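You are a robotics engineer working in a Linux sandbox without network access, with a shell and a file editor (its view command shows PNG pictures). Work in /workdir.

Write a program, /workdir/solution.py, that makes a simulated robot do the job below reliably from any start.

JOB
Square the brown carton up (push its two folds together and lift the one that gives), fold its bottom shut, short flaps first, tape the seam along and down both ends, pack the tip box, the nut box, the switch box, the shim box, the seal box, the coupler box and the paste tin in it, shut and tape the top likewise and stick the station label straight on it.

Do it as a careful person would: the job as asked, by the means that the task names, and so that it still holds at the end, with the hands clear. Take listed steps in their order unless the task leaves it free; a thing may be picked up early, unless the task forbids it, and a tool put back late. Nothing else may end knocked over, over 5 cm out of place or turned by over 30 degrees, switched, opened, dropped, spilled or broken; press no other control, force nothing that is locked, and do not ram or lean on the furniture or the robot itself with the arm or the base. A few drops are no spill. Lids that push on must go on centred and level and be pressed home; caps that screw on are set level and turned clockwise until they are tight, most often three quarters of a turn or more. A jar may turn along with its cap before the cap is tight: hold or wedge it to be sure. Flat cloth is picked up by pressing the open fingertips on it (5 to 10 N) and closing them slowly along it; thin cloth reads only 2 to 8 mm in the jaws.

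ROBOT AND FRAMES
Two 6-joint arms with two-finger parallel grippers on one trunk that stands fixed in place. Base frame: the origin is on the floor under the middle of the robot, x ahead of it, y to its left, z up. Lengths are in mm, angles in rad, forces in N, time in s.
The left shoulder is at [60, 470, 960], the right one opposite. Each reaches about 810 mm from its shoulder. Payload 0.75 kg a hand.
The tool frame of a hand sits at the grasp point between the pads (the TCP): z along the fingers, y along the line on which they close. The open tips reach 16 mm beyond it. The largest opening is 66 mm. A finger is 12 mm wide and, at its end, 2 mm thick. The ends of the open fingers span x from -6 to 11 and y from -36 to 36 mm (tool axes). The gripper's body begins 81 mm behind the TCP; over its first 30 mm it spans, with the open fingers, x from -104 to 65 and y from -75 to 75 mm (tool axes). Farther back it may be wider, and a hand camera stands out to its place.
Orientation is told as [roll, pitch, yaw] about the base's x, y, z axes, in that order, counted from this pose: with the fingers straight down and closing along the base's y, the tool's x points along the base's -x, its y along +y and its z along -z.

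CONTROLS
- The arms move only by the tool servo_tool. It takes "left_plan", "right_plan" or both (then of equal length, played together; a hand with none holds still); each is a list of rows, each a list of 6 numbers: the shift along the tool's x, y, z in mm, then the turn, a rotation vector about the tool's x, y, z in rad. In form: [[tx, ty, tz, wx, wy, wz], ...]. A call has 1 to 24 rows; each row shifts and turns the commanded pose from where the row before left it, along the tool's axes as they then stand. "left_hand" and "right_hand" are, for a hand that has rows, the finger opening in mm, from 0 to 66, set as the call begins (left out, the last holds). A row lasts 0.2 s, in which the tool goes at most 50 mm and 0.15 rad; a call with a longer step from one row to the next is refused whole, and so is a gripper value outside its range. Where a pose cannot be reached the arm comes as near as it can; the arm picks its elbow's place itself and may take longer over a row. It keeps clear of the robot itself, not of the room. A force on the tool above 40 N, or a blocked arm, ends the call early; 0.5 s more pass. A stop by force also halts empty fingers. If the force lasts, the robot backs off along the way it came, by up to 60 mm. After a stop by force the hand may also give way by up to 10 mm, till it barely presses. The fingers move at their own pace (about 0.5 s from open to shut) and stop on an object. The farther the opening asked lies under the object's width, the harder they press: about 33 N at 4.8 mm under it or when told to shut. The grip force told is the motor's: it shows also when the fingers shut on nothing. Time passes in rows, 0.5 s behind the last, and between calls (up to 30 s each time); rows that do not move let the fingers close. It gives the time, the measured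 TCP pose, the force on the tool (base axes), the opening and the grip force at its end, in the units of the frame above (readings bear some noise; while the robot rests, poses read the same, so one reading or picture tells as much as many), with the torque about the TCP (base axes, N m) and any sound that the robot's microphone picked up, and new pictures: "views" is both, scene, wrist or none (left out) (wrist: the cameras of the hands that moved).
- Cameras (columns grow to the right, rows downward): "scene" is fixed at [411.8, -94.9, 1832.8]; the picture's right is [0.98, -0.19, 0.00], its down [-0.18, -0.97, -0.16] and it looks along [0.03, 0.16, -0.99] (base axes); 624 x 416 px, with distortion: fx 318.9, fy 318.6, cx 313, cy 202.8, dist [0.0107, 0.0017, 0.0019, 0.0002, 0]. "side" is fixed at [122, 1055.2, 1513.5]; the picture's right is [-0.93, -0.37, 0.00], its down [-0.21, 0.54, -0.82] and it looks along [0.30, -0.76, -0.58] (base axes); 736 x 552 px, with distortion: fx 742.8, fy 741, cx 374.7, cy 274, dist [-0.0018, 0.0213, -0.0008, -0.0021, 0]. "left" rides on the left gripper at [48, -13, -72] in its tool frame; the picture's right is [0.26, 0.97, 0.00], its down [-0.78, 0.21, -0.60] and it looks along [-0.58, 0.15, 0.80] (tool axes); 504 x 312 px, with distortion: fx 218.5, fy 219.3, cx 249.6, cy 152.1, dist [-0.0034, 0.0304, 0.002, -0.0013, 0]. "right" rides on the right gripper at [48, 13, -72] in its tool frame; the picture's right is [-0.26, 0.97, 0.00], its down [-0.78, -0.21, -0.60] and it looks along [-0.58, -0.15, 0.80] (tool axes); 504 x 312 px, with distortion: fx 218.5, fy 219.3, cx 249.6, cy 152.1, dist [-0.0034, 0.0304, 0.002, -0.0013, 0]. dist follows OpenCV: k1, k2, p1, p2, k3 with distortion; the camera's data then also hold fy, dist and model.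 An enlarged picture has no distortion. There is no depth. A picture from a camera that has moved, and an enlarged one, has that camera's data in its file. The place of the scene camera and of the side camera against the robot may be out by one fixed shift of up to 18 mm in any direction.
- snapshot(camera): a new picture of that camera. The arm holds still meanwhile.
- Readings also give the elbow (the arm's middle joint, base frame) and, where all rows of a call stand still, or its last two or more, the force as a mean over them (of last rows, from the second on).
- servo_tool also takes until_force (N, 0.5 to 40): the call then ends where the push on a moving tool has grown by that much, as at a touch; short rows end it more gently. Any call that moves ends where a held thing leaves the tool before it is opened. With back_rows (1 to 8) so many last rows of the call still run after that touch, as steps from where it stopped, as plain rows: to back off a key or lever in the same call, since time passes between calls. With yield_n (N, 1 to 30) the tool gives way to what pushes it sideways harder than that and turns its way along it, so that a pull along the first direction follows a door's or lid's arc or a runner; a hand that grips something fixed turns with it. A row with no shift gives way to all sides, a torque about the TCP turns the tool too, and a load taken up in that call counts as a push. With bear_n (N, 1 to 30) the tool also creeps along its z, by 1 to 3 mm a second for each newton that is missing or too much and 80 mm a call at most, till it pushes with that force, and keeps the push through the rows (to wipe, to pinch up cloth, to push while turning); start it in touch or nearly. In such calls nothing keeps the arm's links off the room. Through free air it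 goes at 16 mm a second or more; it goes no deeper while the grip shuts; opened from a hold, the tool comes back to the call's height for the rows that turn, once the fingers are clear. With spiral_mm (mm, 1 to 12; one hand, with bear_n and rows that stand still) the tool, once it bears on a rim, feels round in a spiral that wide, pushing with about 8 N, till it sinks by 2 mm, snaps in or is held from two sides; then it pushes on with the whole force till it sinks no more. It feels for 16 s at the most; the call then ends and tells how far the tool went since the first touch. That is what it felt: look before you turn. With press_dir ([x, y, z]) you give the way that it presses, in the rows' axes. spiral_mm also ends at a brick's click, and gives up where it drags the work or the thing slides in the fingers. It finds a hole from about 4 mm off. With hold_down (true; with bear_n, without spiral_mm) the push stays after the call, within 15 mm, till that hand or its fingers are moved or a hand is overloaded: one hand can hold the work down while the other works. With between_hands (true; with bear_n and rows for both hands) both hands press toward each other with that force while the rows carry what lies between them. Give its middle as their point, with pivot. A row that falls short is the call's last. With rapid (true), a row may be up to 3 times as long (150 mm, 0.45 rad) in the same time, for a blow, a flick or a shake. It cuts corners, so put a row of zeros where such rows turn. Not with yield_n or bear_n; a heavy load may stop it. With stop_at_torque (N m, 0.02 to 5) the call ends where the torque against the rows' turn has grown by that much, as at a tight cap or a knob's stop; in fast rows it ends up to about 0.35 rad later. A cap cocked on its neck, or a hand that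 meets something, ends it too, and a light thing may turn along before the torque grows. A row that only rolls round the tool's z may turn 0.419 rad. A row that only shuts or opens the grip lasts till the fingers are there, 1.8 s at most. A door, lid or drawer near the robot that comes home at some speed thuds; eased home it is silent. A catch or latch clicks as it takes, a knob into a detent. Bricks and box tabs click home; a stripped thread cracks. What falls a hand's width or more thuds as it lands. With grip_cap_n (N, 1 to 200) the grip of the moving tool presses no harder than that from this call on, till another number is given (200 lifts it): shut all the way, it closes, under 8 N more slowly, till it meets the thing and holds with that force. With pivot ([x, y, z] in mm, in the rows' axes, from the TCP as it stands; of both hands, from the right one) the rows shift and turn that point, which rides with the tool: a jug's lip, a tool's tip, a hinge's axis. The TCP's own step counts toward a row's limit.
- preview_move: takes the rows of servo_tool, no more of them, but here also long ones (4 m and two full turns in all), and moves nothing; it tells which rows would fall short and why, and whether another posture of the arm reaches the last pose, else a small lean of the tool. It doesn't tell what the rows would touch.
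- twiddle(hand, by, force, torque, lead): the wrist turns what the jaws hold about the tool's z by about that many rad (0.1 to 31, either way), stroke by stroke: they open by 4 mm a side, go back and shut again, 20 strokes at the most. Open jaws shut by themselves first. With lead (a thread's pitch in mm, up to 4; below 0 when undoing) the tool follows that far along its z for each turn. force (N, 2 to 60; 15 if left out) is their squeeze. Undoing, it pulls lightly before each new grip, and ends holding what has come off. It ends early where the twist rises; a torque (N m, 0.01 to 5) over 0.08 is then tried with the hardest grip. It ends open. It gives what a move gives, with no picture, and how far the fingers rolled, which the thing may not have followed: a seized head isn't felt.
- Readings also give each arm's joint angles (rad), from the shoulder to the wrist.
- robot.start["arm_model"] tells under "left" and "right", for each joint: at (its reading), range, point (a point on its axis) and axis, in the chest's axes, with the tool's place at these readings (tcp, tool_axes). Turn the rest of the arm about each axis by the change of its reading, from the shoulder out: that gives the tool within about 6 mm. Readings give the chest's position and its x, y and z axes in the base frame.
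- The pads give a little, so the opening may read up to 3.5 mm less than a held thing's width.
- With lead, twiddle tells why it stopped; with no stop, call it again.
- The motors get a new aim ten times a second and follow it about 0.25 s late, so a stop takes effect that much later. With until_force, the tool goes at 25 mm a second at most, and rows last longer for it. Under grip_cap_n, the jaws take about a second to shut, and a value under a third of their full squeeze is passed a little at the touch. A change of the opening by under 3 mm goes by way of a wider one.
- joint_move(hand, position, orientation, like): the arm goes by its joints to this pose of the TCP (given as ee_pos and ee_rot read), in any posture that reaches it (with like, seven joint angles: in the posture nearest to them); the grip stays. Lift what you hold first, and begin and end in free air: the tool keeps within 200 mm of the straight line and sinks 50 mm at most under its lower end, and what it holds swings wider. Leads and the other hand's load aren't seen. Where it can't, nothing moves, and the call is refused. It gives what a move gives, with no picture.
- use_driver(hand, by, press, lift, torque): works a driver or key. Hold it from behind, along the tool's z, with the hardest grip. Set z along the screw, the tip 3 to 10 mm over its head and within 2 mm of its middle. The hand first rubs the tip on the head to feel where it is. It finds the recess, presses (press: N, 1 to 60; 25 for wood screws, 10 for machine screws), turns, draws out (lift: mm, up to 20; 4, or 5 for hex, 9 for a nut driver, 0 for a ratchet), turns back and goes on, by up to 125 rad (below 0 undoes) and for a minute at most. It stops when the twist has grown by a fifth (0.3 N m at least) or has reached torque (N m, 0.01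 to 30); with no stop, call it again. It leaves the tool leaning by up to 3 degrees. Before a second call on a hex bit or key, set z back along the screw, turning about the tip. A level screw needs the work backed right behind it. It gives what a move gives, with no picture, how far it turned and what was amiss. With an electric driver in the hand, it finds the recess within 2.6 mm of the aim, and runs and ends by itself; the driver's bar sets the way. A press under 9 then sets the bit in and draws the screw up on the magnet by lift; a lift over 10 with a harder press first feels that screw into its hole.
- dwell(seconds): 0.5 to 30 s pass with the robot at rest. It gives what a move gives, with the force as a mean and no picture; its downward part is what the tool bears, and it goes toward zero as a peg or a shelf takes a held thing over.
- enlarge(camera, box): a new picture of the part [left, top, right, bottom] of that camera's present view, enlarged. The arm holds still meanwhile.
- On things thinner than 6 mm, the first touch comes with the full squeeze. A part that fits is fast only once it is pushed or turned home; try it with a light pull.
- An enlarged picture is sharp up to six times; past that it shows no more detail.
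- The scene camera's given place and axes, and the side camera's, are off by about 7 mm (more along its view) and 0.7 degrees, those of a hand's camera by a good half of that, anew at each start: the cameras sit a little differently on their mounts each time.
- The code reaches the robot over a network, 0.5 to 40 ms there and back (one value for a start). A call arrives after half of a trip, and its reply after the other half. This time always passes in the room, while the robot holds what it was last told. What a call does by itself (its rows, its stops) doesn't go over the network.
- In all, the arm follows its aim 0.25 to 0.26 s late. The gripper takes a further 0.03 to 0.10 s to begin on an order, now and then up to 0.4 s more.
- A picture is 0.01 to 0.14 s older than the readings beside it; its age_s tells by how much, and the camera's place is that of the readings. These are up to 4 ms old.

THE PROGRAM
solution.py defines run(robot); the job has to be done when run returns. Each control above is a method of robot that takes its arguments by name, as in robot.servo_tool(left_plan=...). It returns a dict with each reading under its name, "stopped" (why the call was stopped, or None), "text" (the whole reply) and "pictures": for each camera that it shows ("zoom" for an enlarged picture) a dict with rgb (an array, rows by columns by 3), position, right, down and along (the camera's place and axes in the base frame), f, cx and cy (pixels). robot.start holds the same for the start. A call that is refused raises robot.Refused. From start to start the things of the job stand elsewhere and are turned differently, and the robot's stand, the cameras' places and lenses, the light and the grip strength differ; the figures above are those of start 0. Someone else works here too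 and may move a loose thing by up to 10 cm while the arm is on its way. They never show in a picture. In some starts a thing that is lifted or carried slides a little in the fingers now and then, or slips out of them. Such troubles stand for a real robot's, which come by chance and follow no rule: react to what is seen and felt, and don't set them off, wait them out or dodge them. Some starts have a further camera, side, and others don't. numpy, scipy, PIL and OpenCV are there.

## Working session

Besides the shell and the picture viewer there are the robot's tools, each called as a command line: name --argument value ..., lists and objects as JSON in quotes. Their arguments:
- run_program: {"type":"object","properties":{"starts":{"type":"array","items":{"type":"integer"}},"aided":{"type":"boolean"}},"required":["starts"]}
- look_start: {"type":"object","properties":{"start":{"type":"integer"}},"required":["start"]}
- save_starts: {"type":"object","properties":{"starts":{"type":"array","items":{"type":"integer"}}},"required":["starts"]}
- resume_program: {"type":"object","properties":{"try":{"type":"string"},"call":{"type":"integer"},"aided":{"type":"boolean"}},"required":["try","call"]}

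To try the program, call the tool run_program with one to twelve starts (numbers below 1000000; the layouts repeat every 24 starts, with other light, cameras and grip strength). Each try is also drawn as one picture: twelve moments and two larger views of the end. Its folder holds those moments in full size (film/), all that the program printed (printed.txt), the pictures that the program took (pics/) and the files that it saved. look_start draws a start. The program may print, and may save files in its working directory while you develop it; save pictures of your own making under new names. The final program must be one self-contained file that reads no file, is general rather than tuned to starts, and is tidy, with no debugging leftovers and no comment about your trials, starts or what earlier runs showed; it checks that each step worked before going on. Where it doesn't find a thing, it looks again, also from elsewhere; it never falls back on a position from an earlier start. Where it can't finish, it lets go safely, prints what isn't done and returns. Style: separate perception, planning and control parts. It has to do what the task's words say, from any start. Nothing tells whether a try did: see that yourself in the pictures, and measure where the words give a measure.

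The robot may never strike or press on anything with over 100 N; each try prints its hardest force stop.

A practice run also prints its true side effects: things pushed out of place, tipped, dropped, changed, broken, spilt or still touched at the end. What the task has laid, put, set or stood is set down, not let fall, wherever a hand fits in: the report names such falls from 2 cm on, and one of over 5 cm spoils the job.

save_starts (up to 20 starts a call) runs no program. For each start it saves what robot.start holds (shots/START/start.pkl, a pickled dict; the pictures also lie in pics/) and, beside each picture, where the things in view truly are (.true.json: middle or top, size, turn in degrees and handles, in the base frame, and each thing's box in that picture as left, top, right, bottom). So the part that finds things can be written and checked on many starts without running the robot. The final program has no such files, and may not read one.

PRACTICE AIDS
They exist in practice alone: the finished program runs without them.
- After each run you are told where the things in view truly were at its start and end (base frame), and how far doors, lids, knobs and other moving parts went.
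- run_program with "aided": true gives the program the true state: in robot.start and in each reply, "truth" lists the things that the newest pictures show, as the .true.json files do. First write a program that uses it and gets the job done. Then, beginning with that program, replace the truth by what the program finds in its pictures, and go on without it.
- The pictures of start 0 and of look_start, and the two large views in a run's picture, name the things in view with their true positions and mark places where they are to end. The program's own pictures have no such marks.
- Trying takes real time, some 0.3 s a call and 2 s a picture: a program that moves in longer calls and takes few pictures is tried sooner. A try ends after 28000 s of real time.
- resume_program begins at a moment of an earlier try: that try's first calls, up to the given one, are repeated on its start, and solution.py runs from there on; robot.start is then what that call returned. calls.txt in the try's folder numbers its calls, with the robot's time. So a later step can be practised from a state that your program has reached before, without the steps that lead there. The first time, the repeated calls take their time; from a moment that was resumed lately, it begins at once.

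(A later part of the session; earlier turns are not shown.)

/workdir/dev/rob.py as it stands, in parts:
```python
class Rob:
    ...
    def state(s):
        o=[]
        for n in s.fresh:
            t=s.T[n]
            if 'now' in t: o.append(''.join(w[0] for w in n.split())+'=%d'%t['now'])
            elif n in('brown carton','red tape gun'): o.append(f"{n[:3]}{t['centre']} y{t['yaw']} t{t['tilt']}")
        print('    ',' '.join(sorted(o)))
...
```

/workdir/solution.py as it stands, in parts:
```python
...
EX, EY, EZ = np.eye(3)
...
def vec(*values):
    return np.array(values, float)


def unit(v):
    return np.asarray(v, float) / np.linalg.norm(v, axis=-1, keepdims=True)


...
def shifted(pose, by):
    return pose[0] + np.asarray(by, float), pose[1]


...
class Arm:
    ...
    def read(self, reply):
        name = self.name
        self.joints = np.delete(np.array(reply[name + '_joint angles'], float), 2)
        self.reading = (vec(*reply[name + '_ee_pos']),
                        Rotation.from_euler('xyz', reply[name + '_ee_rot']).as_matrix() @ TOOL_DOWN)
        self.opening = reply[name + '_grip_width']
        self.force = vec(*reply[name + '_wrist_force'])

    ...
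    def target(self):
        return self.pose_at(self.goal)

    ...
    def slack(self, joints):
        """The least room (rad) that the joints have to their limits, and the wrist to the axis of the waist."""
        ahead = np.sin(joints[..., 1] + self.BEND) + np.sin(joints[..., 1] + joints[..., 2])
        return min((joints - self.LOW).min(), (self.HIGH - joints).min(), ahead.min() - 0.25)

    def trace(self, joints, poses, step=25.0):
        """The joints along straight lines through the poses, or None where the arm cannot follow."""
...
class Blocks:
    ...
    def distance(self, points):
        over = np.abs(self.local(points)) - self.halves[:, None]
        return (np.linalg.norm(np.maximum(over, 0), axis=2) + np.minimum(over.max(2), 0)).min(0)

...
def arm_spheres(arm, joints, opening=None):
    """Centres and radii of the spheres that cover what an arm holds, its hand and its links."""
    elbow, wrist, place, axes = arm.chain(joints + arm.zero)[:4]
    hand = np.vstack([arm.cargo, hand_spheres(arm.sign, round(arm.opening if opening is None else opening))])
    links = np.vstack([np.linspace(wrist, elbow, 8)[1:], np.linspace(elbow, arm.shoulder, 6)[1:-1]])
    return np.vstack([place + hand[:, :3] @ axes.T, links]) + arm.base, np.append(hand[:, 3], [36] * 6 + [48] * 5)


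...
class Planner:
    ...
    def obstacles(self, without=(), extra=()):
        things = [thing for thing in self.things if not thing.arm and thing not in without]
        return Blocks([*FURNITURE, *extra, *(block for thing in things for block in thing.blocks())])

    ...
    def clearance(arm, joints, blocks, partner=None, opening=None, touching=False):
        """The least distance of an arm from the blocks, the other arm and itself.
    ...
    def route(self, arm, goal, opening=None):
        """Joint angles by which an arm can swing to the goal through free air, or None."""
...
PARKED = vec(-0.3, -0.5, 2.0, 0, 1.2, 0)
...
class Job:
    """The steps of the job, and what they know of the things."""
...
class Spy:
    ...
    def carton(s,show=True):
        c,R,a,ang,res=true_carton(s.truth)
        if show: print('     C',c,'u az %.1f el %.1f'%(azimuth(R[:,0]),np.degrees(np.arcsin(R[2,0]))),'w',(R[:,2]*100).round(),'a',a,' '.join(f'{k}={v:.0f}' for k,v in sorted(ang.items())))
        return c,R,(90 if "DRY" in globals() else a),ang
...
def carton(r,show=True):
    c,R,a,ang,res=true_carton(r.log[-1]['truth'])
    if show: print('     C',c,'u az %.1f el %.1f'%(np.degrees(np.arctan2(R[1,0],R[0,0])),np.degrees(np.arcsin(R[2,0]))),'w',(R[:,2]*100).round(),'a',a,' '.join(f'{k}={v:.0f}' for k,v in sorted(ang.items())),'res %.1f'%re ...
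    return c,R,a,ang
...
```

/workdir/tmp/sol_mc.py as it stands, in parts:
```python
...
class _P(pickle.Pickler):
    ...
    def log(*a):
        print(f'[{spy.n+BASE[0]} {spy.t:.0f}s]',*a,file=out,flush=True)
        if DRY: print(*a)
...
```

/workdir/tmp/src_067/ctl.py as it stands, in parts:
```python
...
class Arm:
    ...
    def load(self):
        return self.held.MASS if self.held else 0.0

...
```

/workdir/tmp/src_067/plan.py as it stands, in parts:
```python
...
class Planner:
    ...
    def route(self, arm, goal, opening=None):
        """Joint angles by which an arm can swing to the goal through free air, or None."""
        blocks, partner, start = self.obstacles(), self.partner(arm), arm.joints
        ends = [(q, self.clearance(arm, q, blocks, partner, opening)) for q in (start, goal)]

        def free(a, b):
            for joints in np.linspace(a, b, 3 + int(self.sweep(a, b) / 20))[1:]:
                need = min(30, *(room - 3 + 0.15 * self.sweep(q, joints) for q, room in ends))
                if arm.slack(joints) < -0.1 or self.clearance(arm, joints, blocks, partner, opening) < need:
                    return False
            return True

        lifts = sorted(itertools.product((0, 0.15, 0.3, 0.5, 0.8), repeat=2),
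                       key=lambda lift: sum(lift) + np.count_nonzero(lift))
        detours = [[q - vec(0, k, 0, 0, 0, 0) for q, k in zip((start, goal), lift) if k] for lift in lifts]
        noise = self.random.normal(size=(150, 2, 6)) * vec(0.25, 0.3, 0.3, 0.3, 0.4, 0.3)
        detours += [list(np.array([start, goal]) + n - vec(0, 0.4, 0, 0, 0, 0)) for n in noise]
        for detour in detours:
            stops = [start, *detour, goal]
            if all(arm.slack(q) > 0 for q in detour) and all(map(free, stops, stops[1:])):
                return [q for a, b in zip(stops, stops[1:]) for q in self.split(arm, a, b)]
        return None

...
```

```bash
cd /workdir && sed -n 420,700p src/job.py; grep -n "plan right" runs/067_start78/dev.txt | sed -n 1,40p | cut -c1-230 | grep hold_wall; cat dry | head -20; ls tmp/*.py | head -50
```

```text
        if not self.gun.arm:
            self.lift_gun()
        self.swing_gun(1)

    def roll(self, *stages, speed=40, felt=0.0, **how):
        """Takes the gun through stages of taping; felt is how much higher the carton feels than it looks."""
        poses = [shifted(roll_gun(self.carton, self.gun, *stage), EZ * felt) for stage in stages]
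        self.rig.go(self.right, poses, speed=speed, **how)

    def rewind_gun(self):
        """Takes the gun off the carton, so that the tape snaps, and back over it to the tail."""
        along, across, up = compose(inverse(self.carton.pose), self.gun.pose)[0]
        if along > -WALL - 12 and abs(across) < 120:
            self.rig.go(self.right, self.right.target, push=NO_PUSH)
            down_head = along > 0 and up < Carton.TOP
            away = [(WALL + 20, -40, 50), (WALL + 90, -35, 20)] if down_head else []
            self.roll(*away, (along + 70 * down_head, 40, 12), (-165, 40, 20), GUN_READY, speed=110)

    def tape_wall(self, stages, rips, felt=0.0):
        """Rolls the gun along an end wall, just hard enough for the tape: more would pry the jaws open.

        The last two stages are left out once so many rips of the tape have been heard.
        """
        right, out, effort, sag = self.right, np.sign(stages[0][0]), 5.5, 0.0
        self.roll(stages[0], felt=felt)
        for stage in stages:
            for _ in range(4):
                sag += 0.6 * (right.give[2] - sag)
                self.roll((*stage, 0.9 * out * effort), felt=felt - sag, push=-out * effort * self.carton.pose[1][:, 0])
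                missing = Gun.PRESS - right.side_force
                effort = min(effort + missing, 12)
                if missing < 0.3:
                    break
            if stage in stages[-3:] and self.rig.rips >= rips:
                break
        self.roll(stage, felt=felt - sag / 2, push=NO_PUSH, speed=80)

    def tape_seam(self, stages, felt=0.0):
        """Rolls the gun along the seam, and gives how much higher that feels than it looks."""
        for stage in stages:
            self.roll(stage, felt=felt, push=-10 * EZ, wait=1)
            felt = np.clip(felt + self.right.give[2], -14, 14)
        return felt

    @contextlib.contextmanager
    def listening(self, part, rips):
        """Checks that the tape is heard to rip off the roll all along a part of the strip, and not to snap."""
        rips += self.rig.rips
        yield rips
        if self.rig.rips < rips:
            raise Failed(f'the tape has not taken hold all over the {part}')

    def tape(self):
        """Rolls one strip up the tail, along the seam and down the head, and tears it off."""
        rig, left, carton = self.rig, self.left, self.carton
        if not self.gun.arm:
            self.fetch_gun()
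        self.rewind_gun()
        if compose(inverse(carton.pose), left.pose)[0][1] < -30:
            self.shift_hold(functools.partial(straddle, carton, 90), pitch=(38, 48))
        rig.bear(left, 20)
        self.roll(GUN_READY)
        self.eyes.measure_hold(self.gun)
        rig.rips = 0
        with self.listening('tail', 3) as rips:
            self.tape_wall(UP_TAIL, rips)
        with self.listening('seam', 7):
            with self.listening('first half of the seam', 3):
                self.roll((-WALL, SEAM + 14, 17), (-111, SEAM + 14, 12), (-111, SEAM + 6, 12))
                felt = self.tape_seam(FIRST_HALF)
            self.shift_hold(functools.partial(hold_far, carton), toward=(115, 100, 130), pitch=(50, 40))
            rig.bear(left, 22)
            felt = self.tape_seam(SECOND_HALF, felt)
        with self.listening('head', 3) as rips:
            self.roll((WALL - 10, SEAM + 6, 20), (WALL + 4, SEAM + 6, 45), felt=felt, push=NO_PUSH, speed=80)
            self.tape_wall(DOWN_HEAD, rips, felt)
        self.rewind_gun()
        left.steady = False
        rig.go(left, [left.target, drawn_back(shifted(left.target, EZ * 40), 60)], push=NO_PUSH)
        self.park(left)

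    def shift_hold(self, grasp, **options):
        """Moves the left hand to another spot on the shut flaps."""
        self.rig.go(self.left, [self.left.target, drawn_back(self.left.target, 60)], push=NO_PUSH)
        hold = self.approach(self.left, 52, grasp, [(35,), (0,)], options)
        self.rig.go(self.left, hold(0), speed=60)

    def return_gun(self):
        """Lays the gun where it was taken from. It is taken up again if it comes to lie elsewhere."""
        rig, right, gun = self.rig, self.right, self.gun
        if self.gun_place and not gun.arm:
            self.check_gun()
        if not self.gun_place:
            return
        if not gun.arm:
            self.lift_gun()
        gun.state[:] = self.gun_place.state
        self.rewind_gun()
        self.swing_gun(0)
        lay = self.approach(right, None, functools.partial(pick_gun, gun), [(70,), (35,), (0,)],
                            dict(askew=ASKEW, ahead=(0, 7, 14)), like=HANGING)
        rig.go(right, [lay(35), lay(22)], speed=60)
        rest = rig.lower(right, lay, (12, 6, 0, -6))
        right.take(None)
        rig.go(right, lay(min(rest, 0)), wait=2)
        rig.grip(right, 50)
        rig.go(right, [lay(35), lay(70)])
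        if not self.check_gun():
            raise Failed('the tape gun is not at its place')

    def check_gun(self):
        """Tells whether the gun is seen to lie where it was taken from."""
        gun, place = self.gun, self.gun_place
        self.find(gun)
        if np.linalg.norm(gun.middle - place.middle) < 22 and gap(gun.pose, place.pose)[1] < 0.2:
            self.gun_place = None
        return not self.gun_place

    def pick_plan(self, good, copied=None):
        return self.planner.choose(self.left, functools.partial(pick_good, copied or good), [(10, 65), (0,), (70,)],
                                   dict(spin=good.SPINS), self.planner.obstacles([good]),
                                   opening=good.opening, touching=False)

    def pick_up(self, good):
        """Takes a good off the table. One that leaves the fingers no room is drawn clear first."""
        rig, left = self.rig, self.left
        if self.pick_plan(good).score < 0:
            slides = [(x, y, 0) for x in range(-90, 91, 30) for y in range(-90, 121, 30)
                      if good.state[0] + x > self.edge + 45]
            goal = self.planner.free_place(good, slides, lambda copied: self.pick_plan(good, copied).score)
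            self.drag(left, 14, good, goal)
        plan = self.pick_plan(good)
        if plan.score < -0.2:
            raise Failed(f'there is no room round the {good.name}')
        self.travel(left, plan.track[0], good.opening)
        self.confirm(good, ['left'], ['scene'])
        rig.go(left, [plan.way(10, 35), plan.way(0)], speed=80)
        rig.grip(left, 0)
        if abs(left.opening + 2 - good.size[1]) > 5:
            rig.grip(left, 66)
            raise Failed(f'the jaws have missed the {good.name}')
        left.take(good)
        rig.go(left, plan.way(70))

    def pack(self, good):
        """Sets a good down in its slot, unless it has slipped out of the jaws into the carton."""
        rig, left, carton = self.rig, self.left, self.carton
        self.park(self.right)
        if not good.arm:
            if carton.holds(good):
                return
            self.pick_up(good)
        self.look()
        stow = self.approach(left, None, functools.partial(stow_good, carton, good), [(210,), (120,), (60,), (12,)], {})
        self.confirm(carton, ['scene'], ['scene', 'left'])
        rig.go(left, [stow(200), stow(50)], speed=110)
        rest, tilt = rig.lower(left, stow, (38, 28, 18, 10, 4, -2, -8)), abs(good.slot.tilt)
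        good.state[:] = *good.pose[0][:2], carton.state[2]
        left.take(None)
        self.planner.things.remove(good)
        rig.go(left, stow(rest - 2, tilt / 4), good.size[1] + 8 + tilt / 3, wait=2)
        rig.go(left, [stow(rest + 35, tilt / 4), stow(210)])

    def return_good(self):
        """Sets a held good back on the table."""
        good = self.left.held
        if good:
            lay = self.approach(self.left, None, functools.partial(pick_good, good), [(70,), (20,)],
                                dict(spin=good.SPINS))
            self.rig.lower(self.left, lay, (20, 10, 4, -2))
            self.left.take(None)
            self.rig.grip(self.left, 66)
            self.rig.go(self.left, lay(70))

    def peel_plan(self, pinch):
        return self.planner.choose(self.right, functools.partial(pinch_label, self.feeder, **pinch),
                                   [(-45, 50), (-29, 0), (0, 0), (-20, 110)], dict(pitch=(35, 42)),
                                   self.planner.obstacles(), opening=30)

    def lay_plan(self, pinch):
        return self.planner.choose(self.right, functools.partial(lay_label, self.carton, **pinch),
                                   [(40, 130), (2, 14), (-40, 16)], dict(spin=(180, 0), side=(1, -1), pitch=(35, 42)),
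                                   self.planner.obstacles(), opening=20)

    def peel_label(self):
        """Peels the label off the feeder, with a pinch that also serves to lay it down."""
        rig, right = self.rig, self.right

        def ease(pinch):
            score = self.peel_plan(pinch).score
            return min(score, self.lay_plan(pinch).score, 0.7) if score > -0.6 else score

        self.find(self.carton)
        pinch = max((dict(askew=askew, roll=roll) for askew in (0, 20, -20, 35, -35, 50, -50, 65, -65)
                     for roll in (90, -90)), key=ease)
        if ease(pinch) < -0.6:
            raise Failed('the right hand has no room to work')
        peel, lay = self.peel_plan(pinch), self.lay_plan(pinch)
        self.travel(right, peel.track[0], 30)
        self.confirm(self.feeder, ['scene'], ['right'])
        rig.go(right, [peel.way(-29, 0), peel.way(0, 0)], speed=60)
        rig.grip(right, 0)
        rig.go(right, peel.way(-20, 5), speed=25)
        self.laying, self.touched = lay, None
        self.label.grip = tip_at(Label.PINCH, aim(pinch['askew'], 0, pinch['roll']))
        right.take(self.label)
        rig.go(right, peel.way(-20, 110), speed=75)

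    def stick_label(self):
        """Touches the label's hanging end down on the carton and lays the rest after it."""
        rig, right, label = self.rig, self.right, self.label
        if not self.laying:
            self.peel_label()
        if label.arm:
            _, lay, track = self.laying
            self.travel(right, track[0])
            self.look()
            label.lie_on(self.carton, lay.keywords['side'], lay.keywords['spin'])
            rig.go(right, lay(43, 90))
            right.take(None)
            rig.go(right, [lay(100 - 99 * cosd(a), 99 * sind(a)) for a in (50, 40, 30, 20, 8)], speed=40)
            rig.grip(right, 20)
            rig.go(right, [lay(-40, 16), lay(-40, 80)], speed=50)
        self.park(right)
        if not self.locate(label, ['scene']) and self.locate(self.feeder, ['scene']):
            self.laying = None
            raise Failed('the label is still on the feeder')
        self.find(label)

    def press_label(self):
        """Dabs the label down, from its middle to its ends."""
        rig, right = self.rig, self.right
        dab = self.approach(right, 40, functools.partial(dab_label, self.label), [(0, 60), (46, 0), (-46, 0)],
                            dict(spin=(0, 180), lean=(0, 15, -15)))
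        for along in (0, 23, 46, -23, -46):
            rig.go(right, [dab(along, 20), dab(along, 6)], speed=90)
            rig.lower(right, functools.partial(dab, along), (-3, -7))
            rig.go(right, dab(along, 20))
        rig.go(right, dab(-46, 80))
        self.park(self.left, right)

    def check_label(self):
        self.find(self.carton)
        self.find(self.label)
        askew = abs(wrap(self.label.state[2] - self.carton.state[2], 180))
        if askew > 8:
            raise Failed(f'the label is {askew:.0f} degrees askew')


def run(robot):
    job = Job(robot)
    steps = job.steps()
    for index, (name, step) in enumerate(steps):
        try:
            job.attempt(name, step)
        except Failed:
            job.give_up()
            print('Not done:', ', '.join(name for name, _ in steps[index:]))
            return
    print('The carton is packed, taped and labelled.')
57:[107 141s] plan right 0.93 ('hold_wall', {'spin': 90, 'first': 15, 'last': 0}, array([ 0.7,  0.8,  2.1, -0.5, -1.3, -1.4])) 0.1s slack 0.38 q2@3/26 step 0.13 room (11, 1, 'sph34@[ 330. -124.  763.]')
243:[280 452s] plan right 0.71 ('hold_wall', {'spin': 90, 'first': -30, 'last': 15}, array([ 0.4,  0.4,  1.9, -1.8, -1. , -2.1])) 1.8s slack 0.34 q2@19/38 step 0.13 room (9, 9, 'sph51@[ 410. -230.  838.]')
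#!/usr/bin/env python3
# kinematic dry run of solution.py with perfect perception: dry start [v]
import sys,pickle,json,numpy as np,os,io,builtins,warnings
warnings.simplefilter('ignore')
G={'DRY':True,'__name__':'sol'}; exec(compile(open(os.environ.get('SOL','solution.py')).read(),'solution.py','exec'),G); globals().update({k:G[k] for k in('Arm','Rotation','TOOL_DOWN','rot_exp')})
arg=sys.argv[1]; LAY=pickle.load(open('tmp/layouts.pkl','rb'))[min(int(arg),12)]
st=pickle.load(open(f'shots/{arg}/start.pkl','rb')); os.chdir('tmp')
class Fake:
    class Refused(Exception): pass
    def __init__(s):
        s.start=st; s.A={h:Arm(h) for h in('left','right')}; s.t=0; s.seen=set()
        for a in s.A.values(): a.read(st)
    def attach(s,job,G):
        s.job=job; G['Eyes'].calibrate=lambda *a:True; G['table_edge']=lambda p:LAY['edge']
        if os.path.exists('../dev/drypatch.py'): exec(open('../dev/drypatch.py').read(),G)
    def locate(s,t):
        if t.name not in s.seen: t.state[:3]=LAY[t.name][:3]; s.seen.add(t.name)
        return True
    def rep(s):
        r=dict(st,text='',stopped=None,t=s.t,heard='rip')
tmp/cal.py
tmp/cam.py
tmp/col.py
tmp/e1.py
tmp/e2.py
tmp/ed.py
tmp/fr.py
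tmp/fr2.py
tmp/fr3.py
tmp/g.py
tmp/g1.py
tmp/h.py
tmp/hand.py
tmp/k.py
tmp/k1.py
tmp/lay.py
tmp/lib.py
tmp/mont.py
tmp/montage.py
tmp/ortho.py
tmp/ov.py
tmp/p.py
tmp/sol_mc.py
tmp/t.py
tmp/t1.py
tmp/t2.py
tmp/t3.py
tmp/tab.py
```

```bash
cd /workdir && ls runs/067_start78 | head; sed -n 290,310p runs/067_start78/calls.txt | cut -c1-400; cat dry | sed -n 20,80p; cat mc
```

```text
calls.txt
dev.txt
film
film.png
hold201.pkl
hold541.pkl
log.pkl
pics
printed.txt
see005.pkl
290 473.4 s servo_tool
291 478.4 s servo_tool
292 479.5 s servo_tool
293 481.1 s servo_tool
294 481.1 s enlarge
295 483.7 s dwell
296 484.4 s servo_tool
297 486.2 s servo_tool
298 486.9 s servo_tool
299 486.9 s enlarge
300 489.3 s servo_tool
301 490.1 s servo_tool
302 490.1 s enlarge
303 493.5 s joint_move
304 495.6 s joint_move
305 497.8 s joint_move
306 499.0 s joint_move
307 500.2 s servo_tool
308 501.1 s joint_move
309 503.2 s joint_move
310 505.3 s joint_move
        r=dict(st,text='',stopped=None,t=s.t,heard='rip')
        for h,a in s.A.items():
            p,R=a.chain(a.joints)[2:4]; r.update({h+'_joint angles':np.insert(a.joints,2,0),h+'_ee_pos':p,h+'_ee_rot':Rotation.from_matrix(R@TOOL_DOWN).as_euler('xyz'),h+'_grip_width':a.opening})
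        return r
    def joint_move(s,hand,like,**k): q=np.delete(like,2); s.t+=1+np.abs(q-s.A[hand].joints).max(); s.A[hand].joints=q; return s.rep()
    def servo_tool(s,**k):
        for h,a in s.A.items():
            a.opening=k.get(h+'_hand',a.opening); p,R=a.chain(a.joints)[2:4]
            for row in k.get(h+'_plan',[]):
                p,R=p+R@row[:3],R@rot_exp(row[3:]); q=a.nearest((p,R),a.joints)
                if q is None or a.slack(q)<-0.06: raise Exception(f'limit {h} {p} {q}')
                if np.abs(q-a.joints).max()>0.6: print('FAST JOINT',h,p,q-a.joints)
                a.joints=q; n=len(k[h+'_plan'])
        s.t+=0.5+0.2*n; return s.rep()
    def dwell(s,**k): return s.rep()
    def snapshot(s,**k): return s.rep()
    def enlarge(s,**k): return dict(text='',pictures={'zoom':st['pictures'][k['camera']]})
ST=[0]; f=Fake(); G['print']=lambda *a,**k:(None if 'file' in k else print(*a) if len(sys.argv)>2 or a[0][:2] in('OK','FA') else print(*a,end='; ') if a[0] in('pair',) or a[0]=='carry' and ST[0] in(4,19) else (float(a[2])<0.4 and not (a[3] and a[3][0] in('stop_fold','fork_fold','pinch_label','lay_label')) and (a[3] or ST[0] not in(1,24)) and print(ST[0],a[1][0]+a[2],a[3] and a[3][0],end='; ')) if a[0]=='plan' else ST.__setitem__(0,a[1]) if a[0]=='STEP' else None); print(arg,end=': '); G['run'](f)
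#!/bin/bash
# mc from to : Monte-Carlo dry runs
cp solution.py tmp/sol_mc.py
seq $1 $2 | OMP_NUM_THREADS=1 OPENBLAS_NUM_THREADS=1 xargs -P2 -I{} sh -c 'L=$(( {} % 13 )); [ $L = 12 ] && L=13; echo "seed {} $(SOL=tmp/sol_mc.py SEED={} ./dry $L 2>&1 | sed -E "s/carry [^;]*; //g; s/pair 0\.[4-9][^;]*; //; s/[0-9]+ [lr]0\.[23][0-9] [a-z_]*; //g; s/pair DRAG[^;]*; //g; s/15 l-0.19 pick_good; //g" | cut -c1-420)"' | grep -v "^seed [0-9]* [0-9]*: OK"
```

```bash
cd /workdir && python3 - <<'E'
import pickle
L=pickle.load(open('runs/067_start78/log.pkl','rb'))
print(type(L),len(L)); 
x=L[293] if isinstance(L,list) else None
print(type(x)); print(x if not isinstance(x,dict) else {k:(v if not hasattr(v,'shape') else v.shape) for k,v in x.items()})
E
```

```text
<class 'list'> 651
<class 'dict'>
{'stopped': None, 'text': "t: 481.1\nleft_ee_pos: [407.3, 232.1, 816.3]\nleft_ee_rot: [-0.943, -0.598, -0.892]\nleft_wrist_force: [8.5, -2.4, -5.3]\nleft_ft_torque: [0.08, -0.15, 0.17]\nleft_grip_width: 56.4\nleft_grip_force: 0.1\nleft_joint angles: [0.194, 0.737, 0.0, 1.702, -2.126, -1.37, 1.55]\nleft_elbow: [301.0, 423.1, 1142.0]\nright_ee_pos: [397.6, -93.6, 813.4]\nright_ee_rot: [0.237, -1.297, 1.389]\nright_wrist_force: [4.9, 3.4, -7.6]\nright_ft_torque: [-0.19, -0.03, -0.18]\nright_grip_width: 56.1\nright_grip_force: 0.0\nright_joint angles: [0.483, 0.784, 0.0, 1.868, -1.323, -1.14, 0.56]\nright_elbow: [284.9, -352.0, 1131.0]\nleft joints allow a turn about the tool's z of: [4.538, -1.396]\nright joints allow a turn about the tool's z of: [2.443, -3.491]\nchest position: [0.0, 0.2, 960.1]\nchest axes: [[1.0, 0.0, 0.0], [0.0, 1.0, 0.0], [0.0, 0.0, 1.0]]", 't': 481.1, 'left_ee_pos': [407.3, 232.1, 816.3], 'left_ee_rot': [-0.943, -0.598, -0.892], 'left_wrist_force': [8.5, -2.4, -5.3], 'left_ft_torque':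 [0.08, -0.15, 0.17], 'left_grip_width': 56.4, 'left_grip_force': 0.1, 'left_joint angles': [0.194, 0.737, 0.0, 1.702, -2.126, -1.37, 1.55], 'left_elbow': [301.0, 423.1, 1142.0], 'right_ee_pos': [397.6, -93.6, 813.4], 'right_ee_rot': [0.237, -1.297, 1.389], 'right_wrist_force': [4.9, 3.4, -7.6], 'right_ft_torque': [-0.19, -0.03, -0.18], 'right_grip_width': 56.1, 'right_grip_force': 0.0, 'right_joint angles': [0.483, 0.784, 0.0, 1.868, -1.323, -1.14, 0.56], 'right_elbow': [284.9, -352.0, 1131.0], "left joints allow a turn about the tool's z of": [4.538, -1.396], "right joints allow a turn about the tool's z of": [2.443, -3.491], 'chest position': [0.0, 0.2, 960.1], 'chest axes': [[1.0, 0.0, 0.0], [0.0, 1.0, 0.0], [0.0, 0.0, 1.0]], 'truth': [{'name': 'brown carton', 'centre': [481.0, 73.0, 792.0], 'size': [240.0, 101.0, 4.0], 'yaw': -88.0, 'tilt': 90, 'foot_top_z': [742.0, 843.0]}, {'name': 'tip box', 'centre': [300.0, 326.0, 756.0], 'size': [62.0, 42.0, 32.0], 'yaw': -60.0, 'tilt': 0, 'foot_top_z': [740.0, 772.0]}, {'name': 'brown carton inside', 'top': [394.0, 70.0, 748.0], 'size': [228.0, 158.0], 'yaw': -88.0}, {'name': 'nut box', 'centre': [308.0, 440.0, 758.0], 'size': [62.0, 45.0, 36.0], 'yaw': -101.0, 'tilt': 0, 'foot_top_z': [740.0, 776.0]}, {'name': 'switch box', 'centre': [378.0, 305.0, 754.0], 'size': [75.0, 36.0, 28.0], 'yaw': -92.0, 'tilt': 0, 'foot_top_z': [740.0, 768.0]}, {'name': 'shim box', 'centre': [381.0, 391.0, 751.0], 'size': [60.0, 45.0, 22.0], 'yaw': -81.0, 'tilt': 0, 'foot_top_z': [740.0, 762.0]}, {'name': 'seal box', 'centre': [456.0, 305.0, 755.0], 'size': [55.0, 45.0, 30.0], 'yaw': -77.0, 'tilt': 0, 'foot_top_z': [740.0, 770.0]}, {'name': 'coupler box', 'centre': [453.0, 412.0, 755.0], 'size': [70.0, 40.0, 30.0], 'yaw': -76.0, 'tilt': 0, 'foot_top_z':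 [740.0, 770.0]}, {'name': 'paste tin', 'centre': [540.0, 364.0, 757.0], 'size': [52.0, 52.0, 34.0], 'yaw': -106.0, 'tilt': 0, 'foot_top_z': [740.0, 774.0]}, {'name': 'station label', 'centre': [334.0, -469.0, 815.0], 'size': [76.0, 114.0, 0.0], 'yaw': -114.0, 'tilt': 0, 'foot_top_z': [814.0, 816.0]}, {'name': 'brown carton right wall', 'centre': [398.0, -53.0, 792.0], 'moves': 'turns', 'axis': [0.0, 0.0, -1.0], 'pivot': [483.0, -47.0, 792.0], 'now': 89.1, 'shut_open': [90.0, 0.0]}, {'name': 'brown carton left wall', 'centre': [390.0, 191.0, 792.0], 'moves': 'turns', 'axis': [0.0, 0.0, -1.0], 'pivot': [306.0, 185.0, 792.0], 'now': 89.1, 'shut_open': [90.0, 0.0]}, {'name': 'brown carton left top flap', 'centre': [390.0, 191.0, 882.0], 'handles': [[390.0, 191.0, 917.0]], 'moves': 'turns', 'axis': [1.0, 0.05, 0.0], 'pivot': [390.0, 191.0, 839.0], 'now': -0.0, 'shut_open': [90.0, 0.0]}, {'name': 'brown carton right bottom flap', 'centre': [396.0, -10.0, 746.0], 'handles': [[422.0, 26.0, 745.0]], 'moves': 'turns', 'axis': [1.0, 0.05, 0.0], 'pivot': [398.0, -53.0, 746.0], 'now': 89.9, 'shut_open': [90.0, 0.0]}, {'name': 'brown carton left bottom flap', 'centre': [392.0, 148.0, 746.0], 'handles': [[367.0, 112.0, 745.0]], 'moves': 'turns', 'axis': [-1.0, -0.05, 0.0], 'pivot': [390.0, 191.0, 746.0], 'now': 89.9, 'shut_open': [90.0, 0.0]}, {'name': 'brown carton front bottom flap', 'centre': [438.0, 72.0, 742.0], 'handles': [[402.0, 109.0, 742.0]], 'moves': 'turns', 'axis': [-0.03, 1.0, 0.0], 'pivot': [481.0, 73.0, 742.0], 'now': 90.1, 'shut_open': [90.0, 0.0]}]}
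```

```bash
cd /workdir && ./mk final && cat > tmp/r78.py <<'E'
import pickle,numpy as np,sys,time
np.set_printoptions(precision=2,suppress=True)
exec(open('solution.py').read())
L=pickle.load(open('runs/067_start78/log.pkl','rb'))
class R:
    class Refused(Exception):pass
    start=dict(pickle.load(open('shots/6/start.pkl','rb')),**{k:v for k,v in L[293].items()})
job=Job(R)
LAY=pickle.load(open('tmp/layouts.pkl','rb'))[6]
things=[job.carton,job.gun,job.feeder,*job.goods]
for t in things: t.state[:3]=LAY[t.name][:3]
job.planner.things=things
job.carton.state[:]=[396.8,64.5,91.3,89,0,0,0,0,0]
P=job.planner;arm=job.right
blocks,partner=P.obstacles(),P.partner(arm)
print('room',P.clearance(arm,arm.joints,blocks,partner),arm.slack(arm.joints))
back=-arm.target[1][:,2]
for way in (back,unit(back+EZ),EZ):
    tr=arm.trace(arm.goal,[shifted(arm.target,way*60)])
    print(way,None if tr is None else [round(P.clearance(arm,q,blocks,partner)) for q in tr])
def who(q):
    c,r=arm_spheres(arm,q); d=blocks.distance(c[:-4])-r[:-4]; i=d.argmin(); return i,c[i],d[i]
for k in (0,0.05,0.1,0.15,0.2,0.3,0.4,0.5,0.8):
    q=arm.joints-vec(0,k,0,0,0,0); print(k,P.clearance(arm,q,blocks,partner),who(q),arm.slack(q))
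n=0
for i in range(10):
    t=time.time(); r=P.route(arm,PARKED); print(r and len(r),round(time.time()-t,1))
print([(t.name,t.state) for t in things])
E
python3 tmp/r78.py
```

```text
room 18.76342351283803 0.43700000000000006
[ 0.06 -0.96  0.26] [19, 17, 4, -5]
[ 0.04 -0.61  0.79] [19, 23, 22, 29]
[0. 0. 1.] [19, 19, 19, 19]
0 18.76342351283803 (np.int64(0), array([426.81, -78.02, 811.65]), np.float64(18.76342351283803)) 0.43700000000000006
0.05 15.85771903951607 (np.int64(0), array([432.82, -74.87, 837.17]), np.float64(15.85771903951607)) 0.4870000000000001
0.1 13.502212723758621 (np.int64(0), array([437.68, -72.31, 863.  ]), np.float64(13.502212723758621)) 0.537
0.15 11.702792104631465 (np.int64(0), array([441.4 , -70.36, 889.07]), np.float64(11.702792104631465)) 0.5870000000000001
0.2 10.463954796561696 (np.int64(0), array([443.96, -69.02, 915.32]), np.float64(10.463954796561696)) 0.637
0.3 9.456231645711501 (np.int64(2), array([387.81, -70.27, 955.99]), np.float64(9.456231645711501)) 0.6920000000000002
0.4 10.30350026513471 (np.int64(2), array([ 386.06,  -71.19, 1003.52]), np.float64(10.30350026513471)) 0.6920000000000002
0.5 34.4033321659731 (np.int64(3), array([ 383.65,  -74.71, 1041.93]), np.float64(34.4033321659731)) 0.6920000000000002
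0.8 69.24273113988032 (np.int64(19), array([ 334.61, -142.56, 1163.32]), np.float64(163.80534416996352)) 0.6920000000000002
4 0.0
4 0.1
4 0.1
None 0.0
4 0.0
4 0.0
None 0.0
4 0.1
4 0.1
4 0.1
[('carton', array([396.8,  64.5,  91.3,  89. ,   0. ,   0. ,   0. ,   0. ,   0. ])), ('tape gun', array([ 562.3 , -311.79,    5.82])), ('station label', array([ 335.76, -469.16,  -23.63])), ('tip box', array([300.12, 325.93, -59.53])), ('nut box', array([307.31, 440.45,  79.2 ])), ('switch box', array([377.87, 305.04, -92.01])), ('shim box', array([381.27, 391.26, -81.11])), ('seal box', array([455.57, 304.41, -76.92])), ('coupler box', array([452.75, 412.34, -76.41])), ('paste tin', array([539.15, 363.51,   0.02]))]
```

```bash
cd /workdir && sed -i 's/size=(150, 2, 6)/size=(500, 2, 6)/' src/plan.py && ./mk final && python3 tmp/r78.py | sed -n 14,23p | tr '\n' ';' && wc solution.py && grep -n "open(\|truth\|pickle" solution.py; head -40 solution.py; cp -r src tmp/src_068
```

```text
4 0.0;4 0.1;4 0.1;4 0.1;4 0.1;4 0.1;4 0.1;4 0.1;4 0.1;4 0.0;  2112  12117 100899 solution.py
"""Erects a flat carton, tapes its bottom, packs it, tapes its top and labels it.

Parts, in this order: geometry, control, models, perception, planning, the job's steps.
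Lengths are in mm and angles in degrees, except joint angles (rad).
A pose is a pair (place, axes) in the base frame.
"""
import contextlib
import copy
import functools
import itertools
from collections import namedtuple

import cv2
import numpy as np
from scipy.ndimage import map_coordinates
from scipy.spatial.distance import cdist
from scipy.spatial.transform import Rotation

# ---------------------------------------------------------------------------
# Geometry
# ---------------------------------------------------------------------------

EX, EY, EZ = np.eye(3)
HANDS = ('left', 'right')
TOOL_DOWN = np.diag([-1.0, 1.0, -1.0])
TIP = 16.0
TABLE = 740.0


def vec(*values):
    return np.array(values, float)


def unit(v):
    return np.asarray(v, float) / np.linalg.norm(v, axis=-1, keepdims=True)


def sind(angle):
    return np.sin(np.radians(angle))
```

run_program --starts '[96,97,98,99,100,101,102,103,104,105,106,107]' --aided false

```text
start 96: the program ran to its end; ended at 1047 s after 637 calls; force stops 1, the hardest at 40 N; side effects: none; picture: runs/068_start96/film.png
truly, at the start (base frame, mm): brown carton middle [417.0, 128.0, 742.0], turned -85.0 degrees; tip box middle [384.0, 328.0, 756.0], turned -64.0 degrees; brown carton inside top [372.0, 124.0, 828.0], turned -85.0 degrees; nut box middle [384.0, 428.0, 758.0], turned -70.0 degrees; switch box middle [450.0, 333.0, 754.0], turned -89.0 degrees; shim box middle [479.0, 428.0, 751.0], turned -85.0 degrees; seal box middle [545.0, 310.0, 755.0], turned -95.0 degrees; coupler box middle [551.0, 404.0, 755.0], turned -109.0 degrees; paste tin middle [641.0, 255.0, 757.0], turned -64.0 degrees; station label middle [633.0, -436.0, 815.0], turned -86.0 degrees; brown carton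 back bottom flap middle [337.0, -49.0, 752.0], turned to 0.0 degrees (shut 90.0, open 0.0); brown carton right bottom flap middle [344.0, -84.0, 745.0], turned to -0.0 degrees (shut 90.0, open 0.0); brown carton back wall middle [431.0, -41.0, 752.0], turned to 178.0 degrees (shut 90.0, open 0.0); brown carton front bottom flap middle [323.0, 120.0, 742.0], turned to 0.0 degrees (shut 90.0, open 0.0); brown carton right wall middle [434.0, -76.0, 745.0], turned to 2.0 degrees (shut 90.0, open 0.0); brown carton left bottom flap middle [324.0, 156.0, 749.0], turned to 0.0 degrees (shut 90.0, open 0.0)
truly, at the end (base frame, mm): brown carton middle [488.0, 11.0, 792.0], turned -33.0 degrees; tip box middle [403.0, 14.0, 763.0], turned 145.0 degrees; brown carton inside top [441.0, -62.0, 748.0], turned -33.0 degrees; nut box middle [372.0, -37.0, 765.0], turned 148.0 degrees; switch box middle [418.0, -110.0, 759.0], turned 150.0 degrees; shim box middle [479.0, -15.0, 754.0], turned 148.0 degrees; seal box middle [482.0, -147.0, 762.0], turned -26.0 degrees; coupler box middle [444.0, -62.0, 758.0], turned -32.0 degrees; paste tin middle [519.0, -83.0, 764.0], turned -36.0 degrees; station label middle [416.0, -103.0, 845.0], turned -124.0 degrees
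truly, parts that move: brown carton back bottom flap turns from 90 (shut) to 0 (open) degrees: 0 at the start, 0 to 90.3 on the way, 90 at the end; brown carton right bottom flap turns from 90 (shut) to 0 (open) degrees: -0 at the start, -0.1 to 122.9 on the way, 89.7 at the end; brown carton back wall turns from 90 (shut) to 0 (open) degrees: 178 at the start, 45 to 178 on the way, 91.7 at the end; brown carton front bottom flap turns from 90 (shut) to 0 (open) degrees: 0 at the start, -0.1 to 90.3 on the way, 90 at the end; brown carton right wall turns from 90 (shut) to 0 (open) degrees: 2 at the start, 2 to 135 on the way, 88.3 at the end; brown carton left bottom flap turns from 90 (shut) to 0 (open) degrees: 0 at the start, 0 to 126.2 on the way, 89.7 at the end; brown carton left wall turns from 90 (shut) to 0 (open) degrees: 2 at the start, 2 to 135 on the way, 88.3 at the end; brown carton left top flap turns from 90 (shut) to 0 (open) degrees: 0 at the start, 0 to 127.6 on the way, 90 at the end
While squaring the carton up: a move ended early (stopped in row 9 (left hand): the force on the tool passed its limit at 40 N (the readings are from after the stop); the commanded pose is now the measured one)
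While fetching the tape gun: a move ended early (stopped in row 7 (right hand): the held thing left the tool; the commanded pose is now the measured one)
The carton is packed, taped and labelled.

start 97: the program ran to its end; ended at 1004 s after 617 calls; force stops 0; side effects: none; picture: runs/068_start97/film.png
truly, at the start (base frame, mm): brown carton middle [452.0, 100.0, 742.0], turned -91.0 degrees; tip box middle [288.0, 334.0, 756.0], turned -100.0 degrees; brown carton inside top [407.0, 100.0, 828.0], turned -91.0 degrees; nut box middle [279.0, 430.0, 758.0], turned -86.0 degrees; switch box middle [383.0, 351.0, 754.0], turned -70.0 degrees; shim box middle [388.0, 443.0, 751.0], turned -87.0 degrees; seal box middle [487.0, 292.0, 755.0], turned -53.0 degrees; coupler box middle [464.0, 432.0, 755.0], turned -69.0 degrees; paste tin middle [563.0, 382.0, 757.0], turned -63.0 degrees; station label middle [332.0, -458.0, 815.0], turned -126.0 degrees; brown carton back bottom flap middle [356.0, -69.0, 752.0], turned to 0.0 degrees (shut 90.0, open 0.0); brown carton right bottom flap middle [359.0, -104.0, 745.0], turned to -0.0 degrees (shut 90.0, open 0.0); brown carton front bottom flap middle [358.0, 101.0, 742.0], turned to 0.0 degrees (shut 90.0, open 0.0); brown carton back wall middle [450.0, -70.0, 752.0], turned to 178.0 degrees (shut 90.0, open 0.0); brown carton left bottom flap middle [362.0, 136.0, 749.0], turned to 0.0 degrees (shut 90.0, open 0.0); brown carton right wall middle [449.0, -105.0, 745.0], turned to 2.0 degrees (shut 90.0, open 0.0)
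truly, at the end (base frame, mm): brown carton middle [450.0, 17.0, 792.0], turned -37.0 degrees; tip box middle [366.0, 29.0, 763.0], turned -36.0 degrees; brown carton inside top [398.0, -53.0, 748.0], turned -37.0 degrees; nut box middle [327.0, -19.0, 765.0], turned 143.0 degrees; switch box middle [368.0, -96.0, 759.0], turned 144.0 degrees; shim box middle [434.0, -7.0, 754.0], turned 143.0 degrees; seal box middle [431.0, -133.0, 762.0], turned -38.0 degrees; coupler box middle [401.0, -52.0, 758.0], turned 143.0 degrees; paste tin middle [470.0, -80.0, 764.0], turned -9.0 degrees; station label middle [368.0, -86.0, 845.0], turned 53.0 degrees; label feeder middle [353.0, -474.0, 777.0], turned -126.0 degrees; red tape gun middle [426.0, -287.0, 769.0], turned -9.0 degrees
truly, parts that move: brown carton back bottom flap turns from 90 (shut) to 0 (open) degrees: 0 at the start, -0.1 to 90.3 on the way, 90 at the end; brown carton right bottom flap turns from 90 (shut) to 0 (open) degrees: -0 at the start, -0 to 123.5 on the way, 89.7 at the end; brown carton front bottom flap turns from 90 (shut) to 0 (open) degrees: 0 at the start, -0.2 to 90.3 on the way, 90 at the end; brown carton back wall turns from 90 (shut) to 0 (open) degrees: 178 at the start, 45 to 178 on the way, 91.7 at the end; brown carton left bottom flap turns from 90 (shut) to 0 (open) degrees: 0 at the start, 0 to 126.4 on the way, 89.7 at the end; brown carton right wall turns from 90 (shut) to 0 (open) degrees: 2 at the start, 2 to 135 on the way, 88.3 at the end; brown carton left wall turns from 90 (shut) to 0 (open) degrees: 2 at the start, 2 to 135 on the way, 88.3 at the end; brown carton left top flap turns from 90 (shut) to 0 (open) degrees: 0 at the start, 0 to 127.1 on the way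, 90 at the end
While packing the coupler box: the jaws have missed the coupler box
The carton is packed, taped and labelled.

start 98: the program ran to its end; ended at 1014 s after 614 calls; force stops 0; side effects: none; picture: runs/068_start98/film.png
truly, at the start (base frame, mm): brown carton middle [379.0, 104.0, 742.0], turned -77.0 degrees; tip box middle [273.0, 320.0, 756.0], turned -83.0 degrees; brown carton inside top [336.0, 94.0, 828.0], turned -77.0 degrees; nut box middle [281.0, 405.0, 758.0], turned -92.0 degrees; switch box middle [383.0, 299.0, 754.0], turned -83.0 degrees; shim box middle [359.0, 402.0, 751.0], turned -85.0 degrees; seal box middle [475.0, 345.0, 755.0], turned -87.0 degrees; coupler box middle [474.0, 448.0, 755.0], turned -100.0 degrees; paste tin middle [553.0, 299.0, 757.0], turned -118.0 degrees; station label middle [495.0, -450.0, 815.0], turned -77.0 degrees; brown carton front bottom flap middle [288.0, 83.0, 742.0], turned to 0.0 degrees (shut 90.0, open 0.0); brown carton back bottom flap middle [325.0, -82.0, 752.0], turned to 0.0 degrees (shut 90.0, open 0.0); brown carton left bottom flap middle [284.0, 118.0, 749.0], turned to 0.0 degrees (shut 90.0, open 0.0); brown carton back wall middle [416.0, -62.0, 752.0], turned to 178.0 degrees (shut 90.0, open 0.0); brown carton left wall middle [372.0, 138.0, 749.0], turned to 2.0 degrees (shut 90.0, open 0.0); brown carton front top flap middle [471.0, 124.0, 742.0], turned to 0.0 degrees (shut 90.0, open 0.0)
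truly, at the end (base frame, mm): brown carton middle [433.0, 30.0, 792.0], turned -31.0 degrees; tip box middle [349.0, 34.0, 763.0], turned 150.0 degrees; brown carton inside top [388.0, -44.0, 748.0], turned -31.0 degrees; nut box middle [317.0, -20.0, 765.0], turned 150.0 degrees; switch box middle [361.0, -91.0, 759.0], turned 161.0 degrees; shim box middle [424.0, 6.0, 754.0], turned 147.0 degrees; seal box middle [435.0, -126.0, 762.0], turned -23.0 degrees; coupler box middle [392.0, -43.0, 758.0], turned -31.0 degrees; paste tin middle [467.0, -61.0, 764.0], turned -57.0 degrees; station label middle [375.0, -86.0, 845.0], turned -121.0 degrees; label feeder middle [521.0, -444.0, 777.0], turned -77.0 degrees
truly, parts that move: brown carton front bottom flap turns from 90 (shut) to 0 (open) degrees: 0 at the start, 0 to 90.3 on the way, 90 at the end; brown carton back bottom flap turns from 90 (shut) to 0 (open) degrees: 0 at the start, 0 to 90.3 on the way, 90 at the end; brown carton left bottom flap turns from 90 (shut) to 0 (open) degrees: 0 at the start, 0 to 125 on the way, 89.7 at the end; brown carton back wall turns from 90 (shut) to 0 (open) degrees: 178 at the start, 45 to 178 on the way, 91.6 at the end; brown carton left wall turns from 90 (shut) to 0 (open) degrees: 2 at the start, 2 to 135 on the way, 88.4 at the end; brown carton front top flap turns from 90 (shut) to 0 (open) degrees: 0 at the start, 0 to 90.3 on the way, 90.2 at the end; brown carton left top flap turns from 90 (shut) to 0 (open) degrees: 0 at the start, 0 to 125.2 on the way, 90 at the end; brown carton back top flap turns from 90 (shut) to 0 (open) degrees: 0 at the start, 0 to 90.3 on the way, 90.1 at the end
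While packing the tip box: the jaws have missed the tip box
The carton is packed, taped and labelled.

start 99: the program ran to its end; ended at 980 s after 599 calls; force stops 0; side effects: none; picture: runs/068_start99/film.png
truly, at the start (base frame, mm): brown carton middle [423.0, 117.0, 742.0], turned -82.0 degrees; tip box middle [386.0, 308.0, 756.0], turned -97.0 degrees; brown carton inside top [379.0, 111.0, 828.0], turned -82.0 degrees; nut box middle [398.0, 410.0, 758.0], turned -94.0 degrees; switch box middle [475.0, 322.0, 754.0], turned -90.0 degrees; shim box middle [487.0, 418.0, 751.0], turned -65.0 degrees; seal box middle [560.0, 327.0, 755.0], turned -112.0 degrees; coupler box middle [583.0, 424.0, 755.0], turned -78.0 degrees; paste tin middle [654.0, 222.0, 757.0], turned -94.0 degrees; station label middle [403.0, -458.0, 815.0], turned -101.0 degrees; brown carton back bottom flap middle [353.0, -64.0, 752.0], turned to 0.0 degrees (shut 90.0, open 0.0); brown carton right bottom flap middle [361.0, -98.0, 745.0], turned to -0.0 degrees (shut 90.0, open 0.0); brown carton back wall middle [446.0, -51.0, 752.0], turned to 178.0 degrees (shut 90.0, open 0.0); brown carton right wall middle [450.0, -86.0, 745.0], turned to 2.0 degrees (shut 90.0, open 0.0); brown carton front bottom flap middle [330.0, 105.0, 742.0], turned to 0.0 degrees (shut 90.0, open 0.0); brown carton left bottom flap middle [329.0, 140.0, 749.0], turned to 0.0 degrees (shut 90.0, open 0.0)
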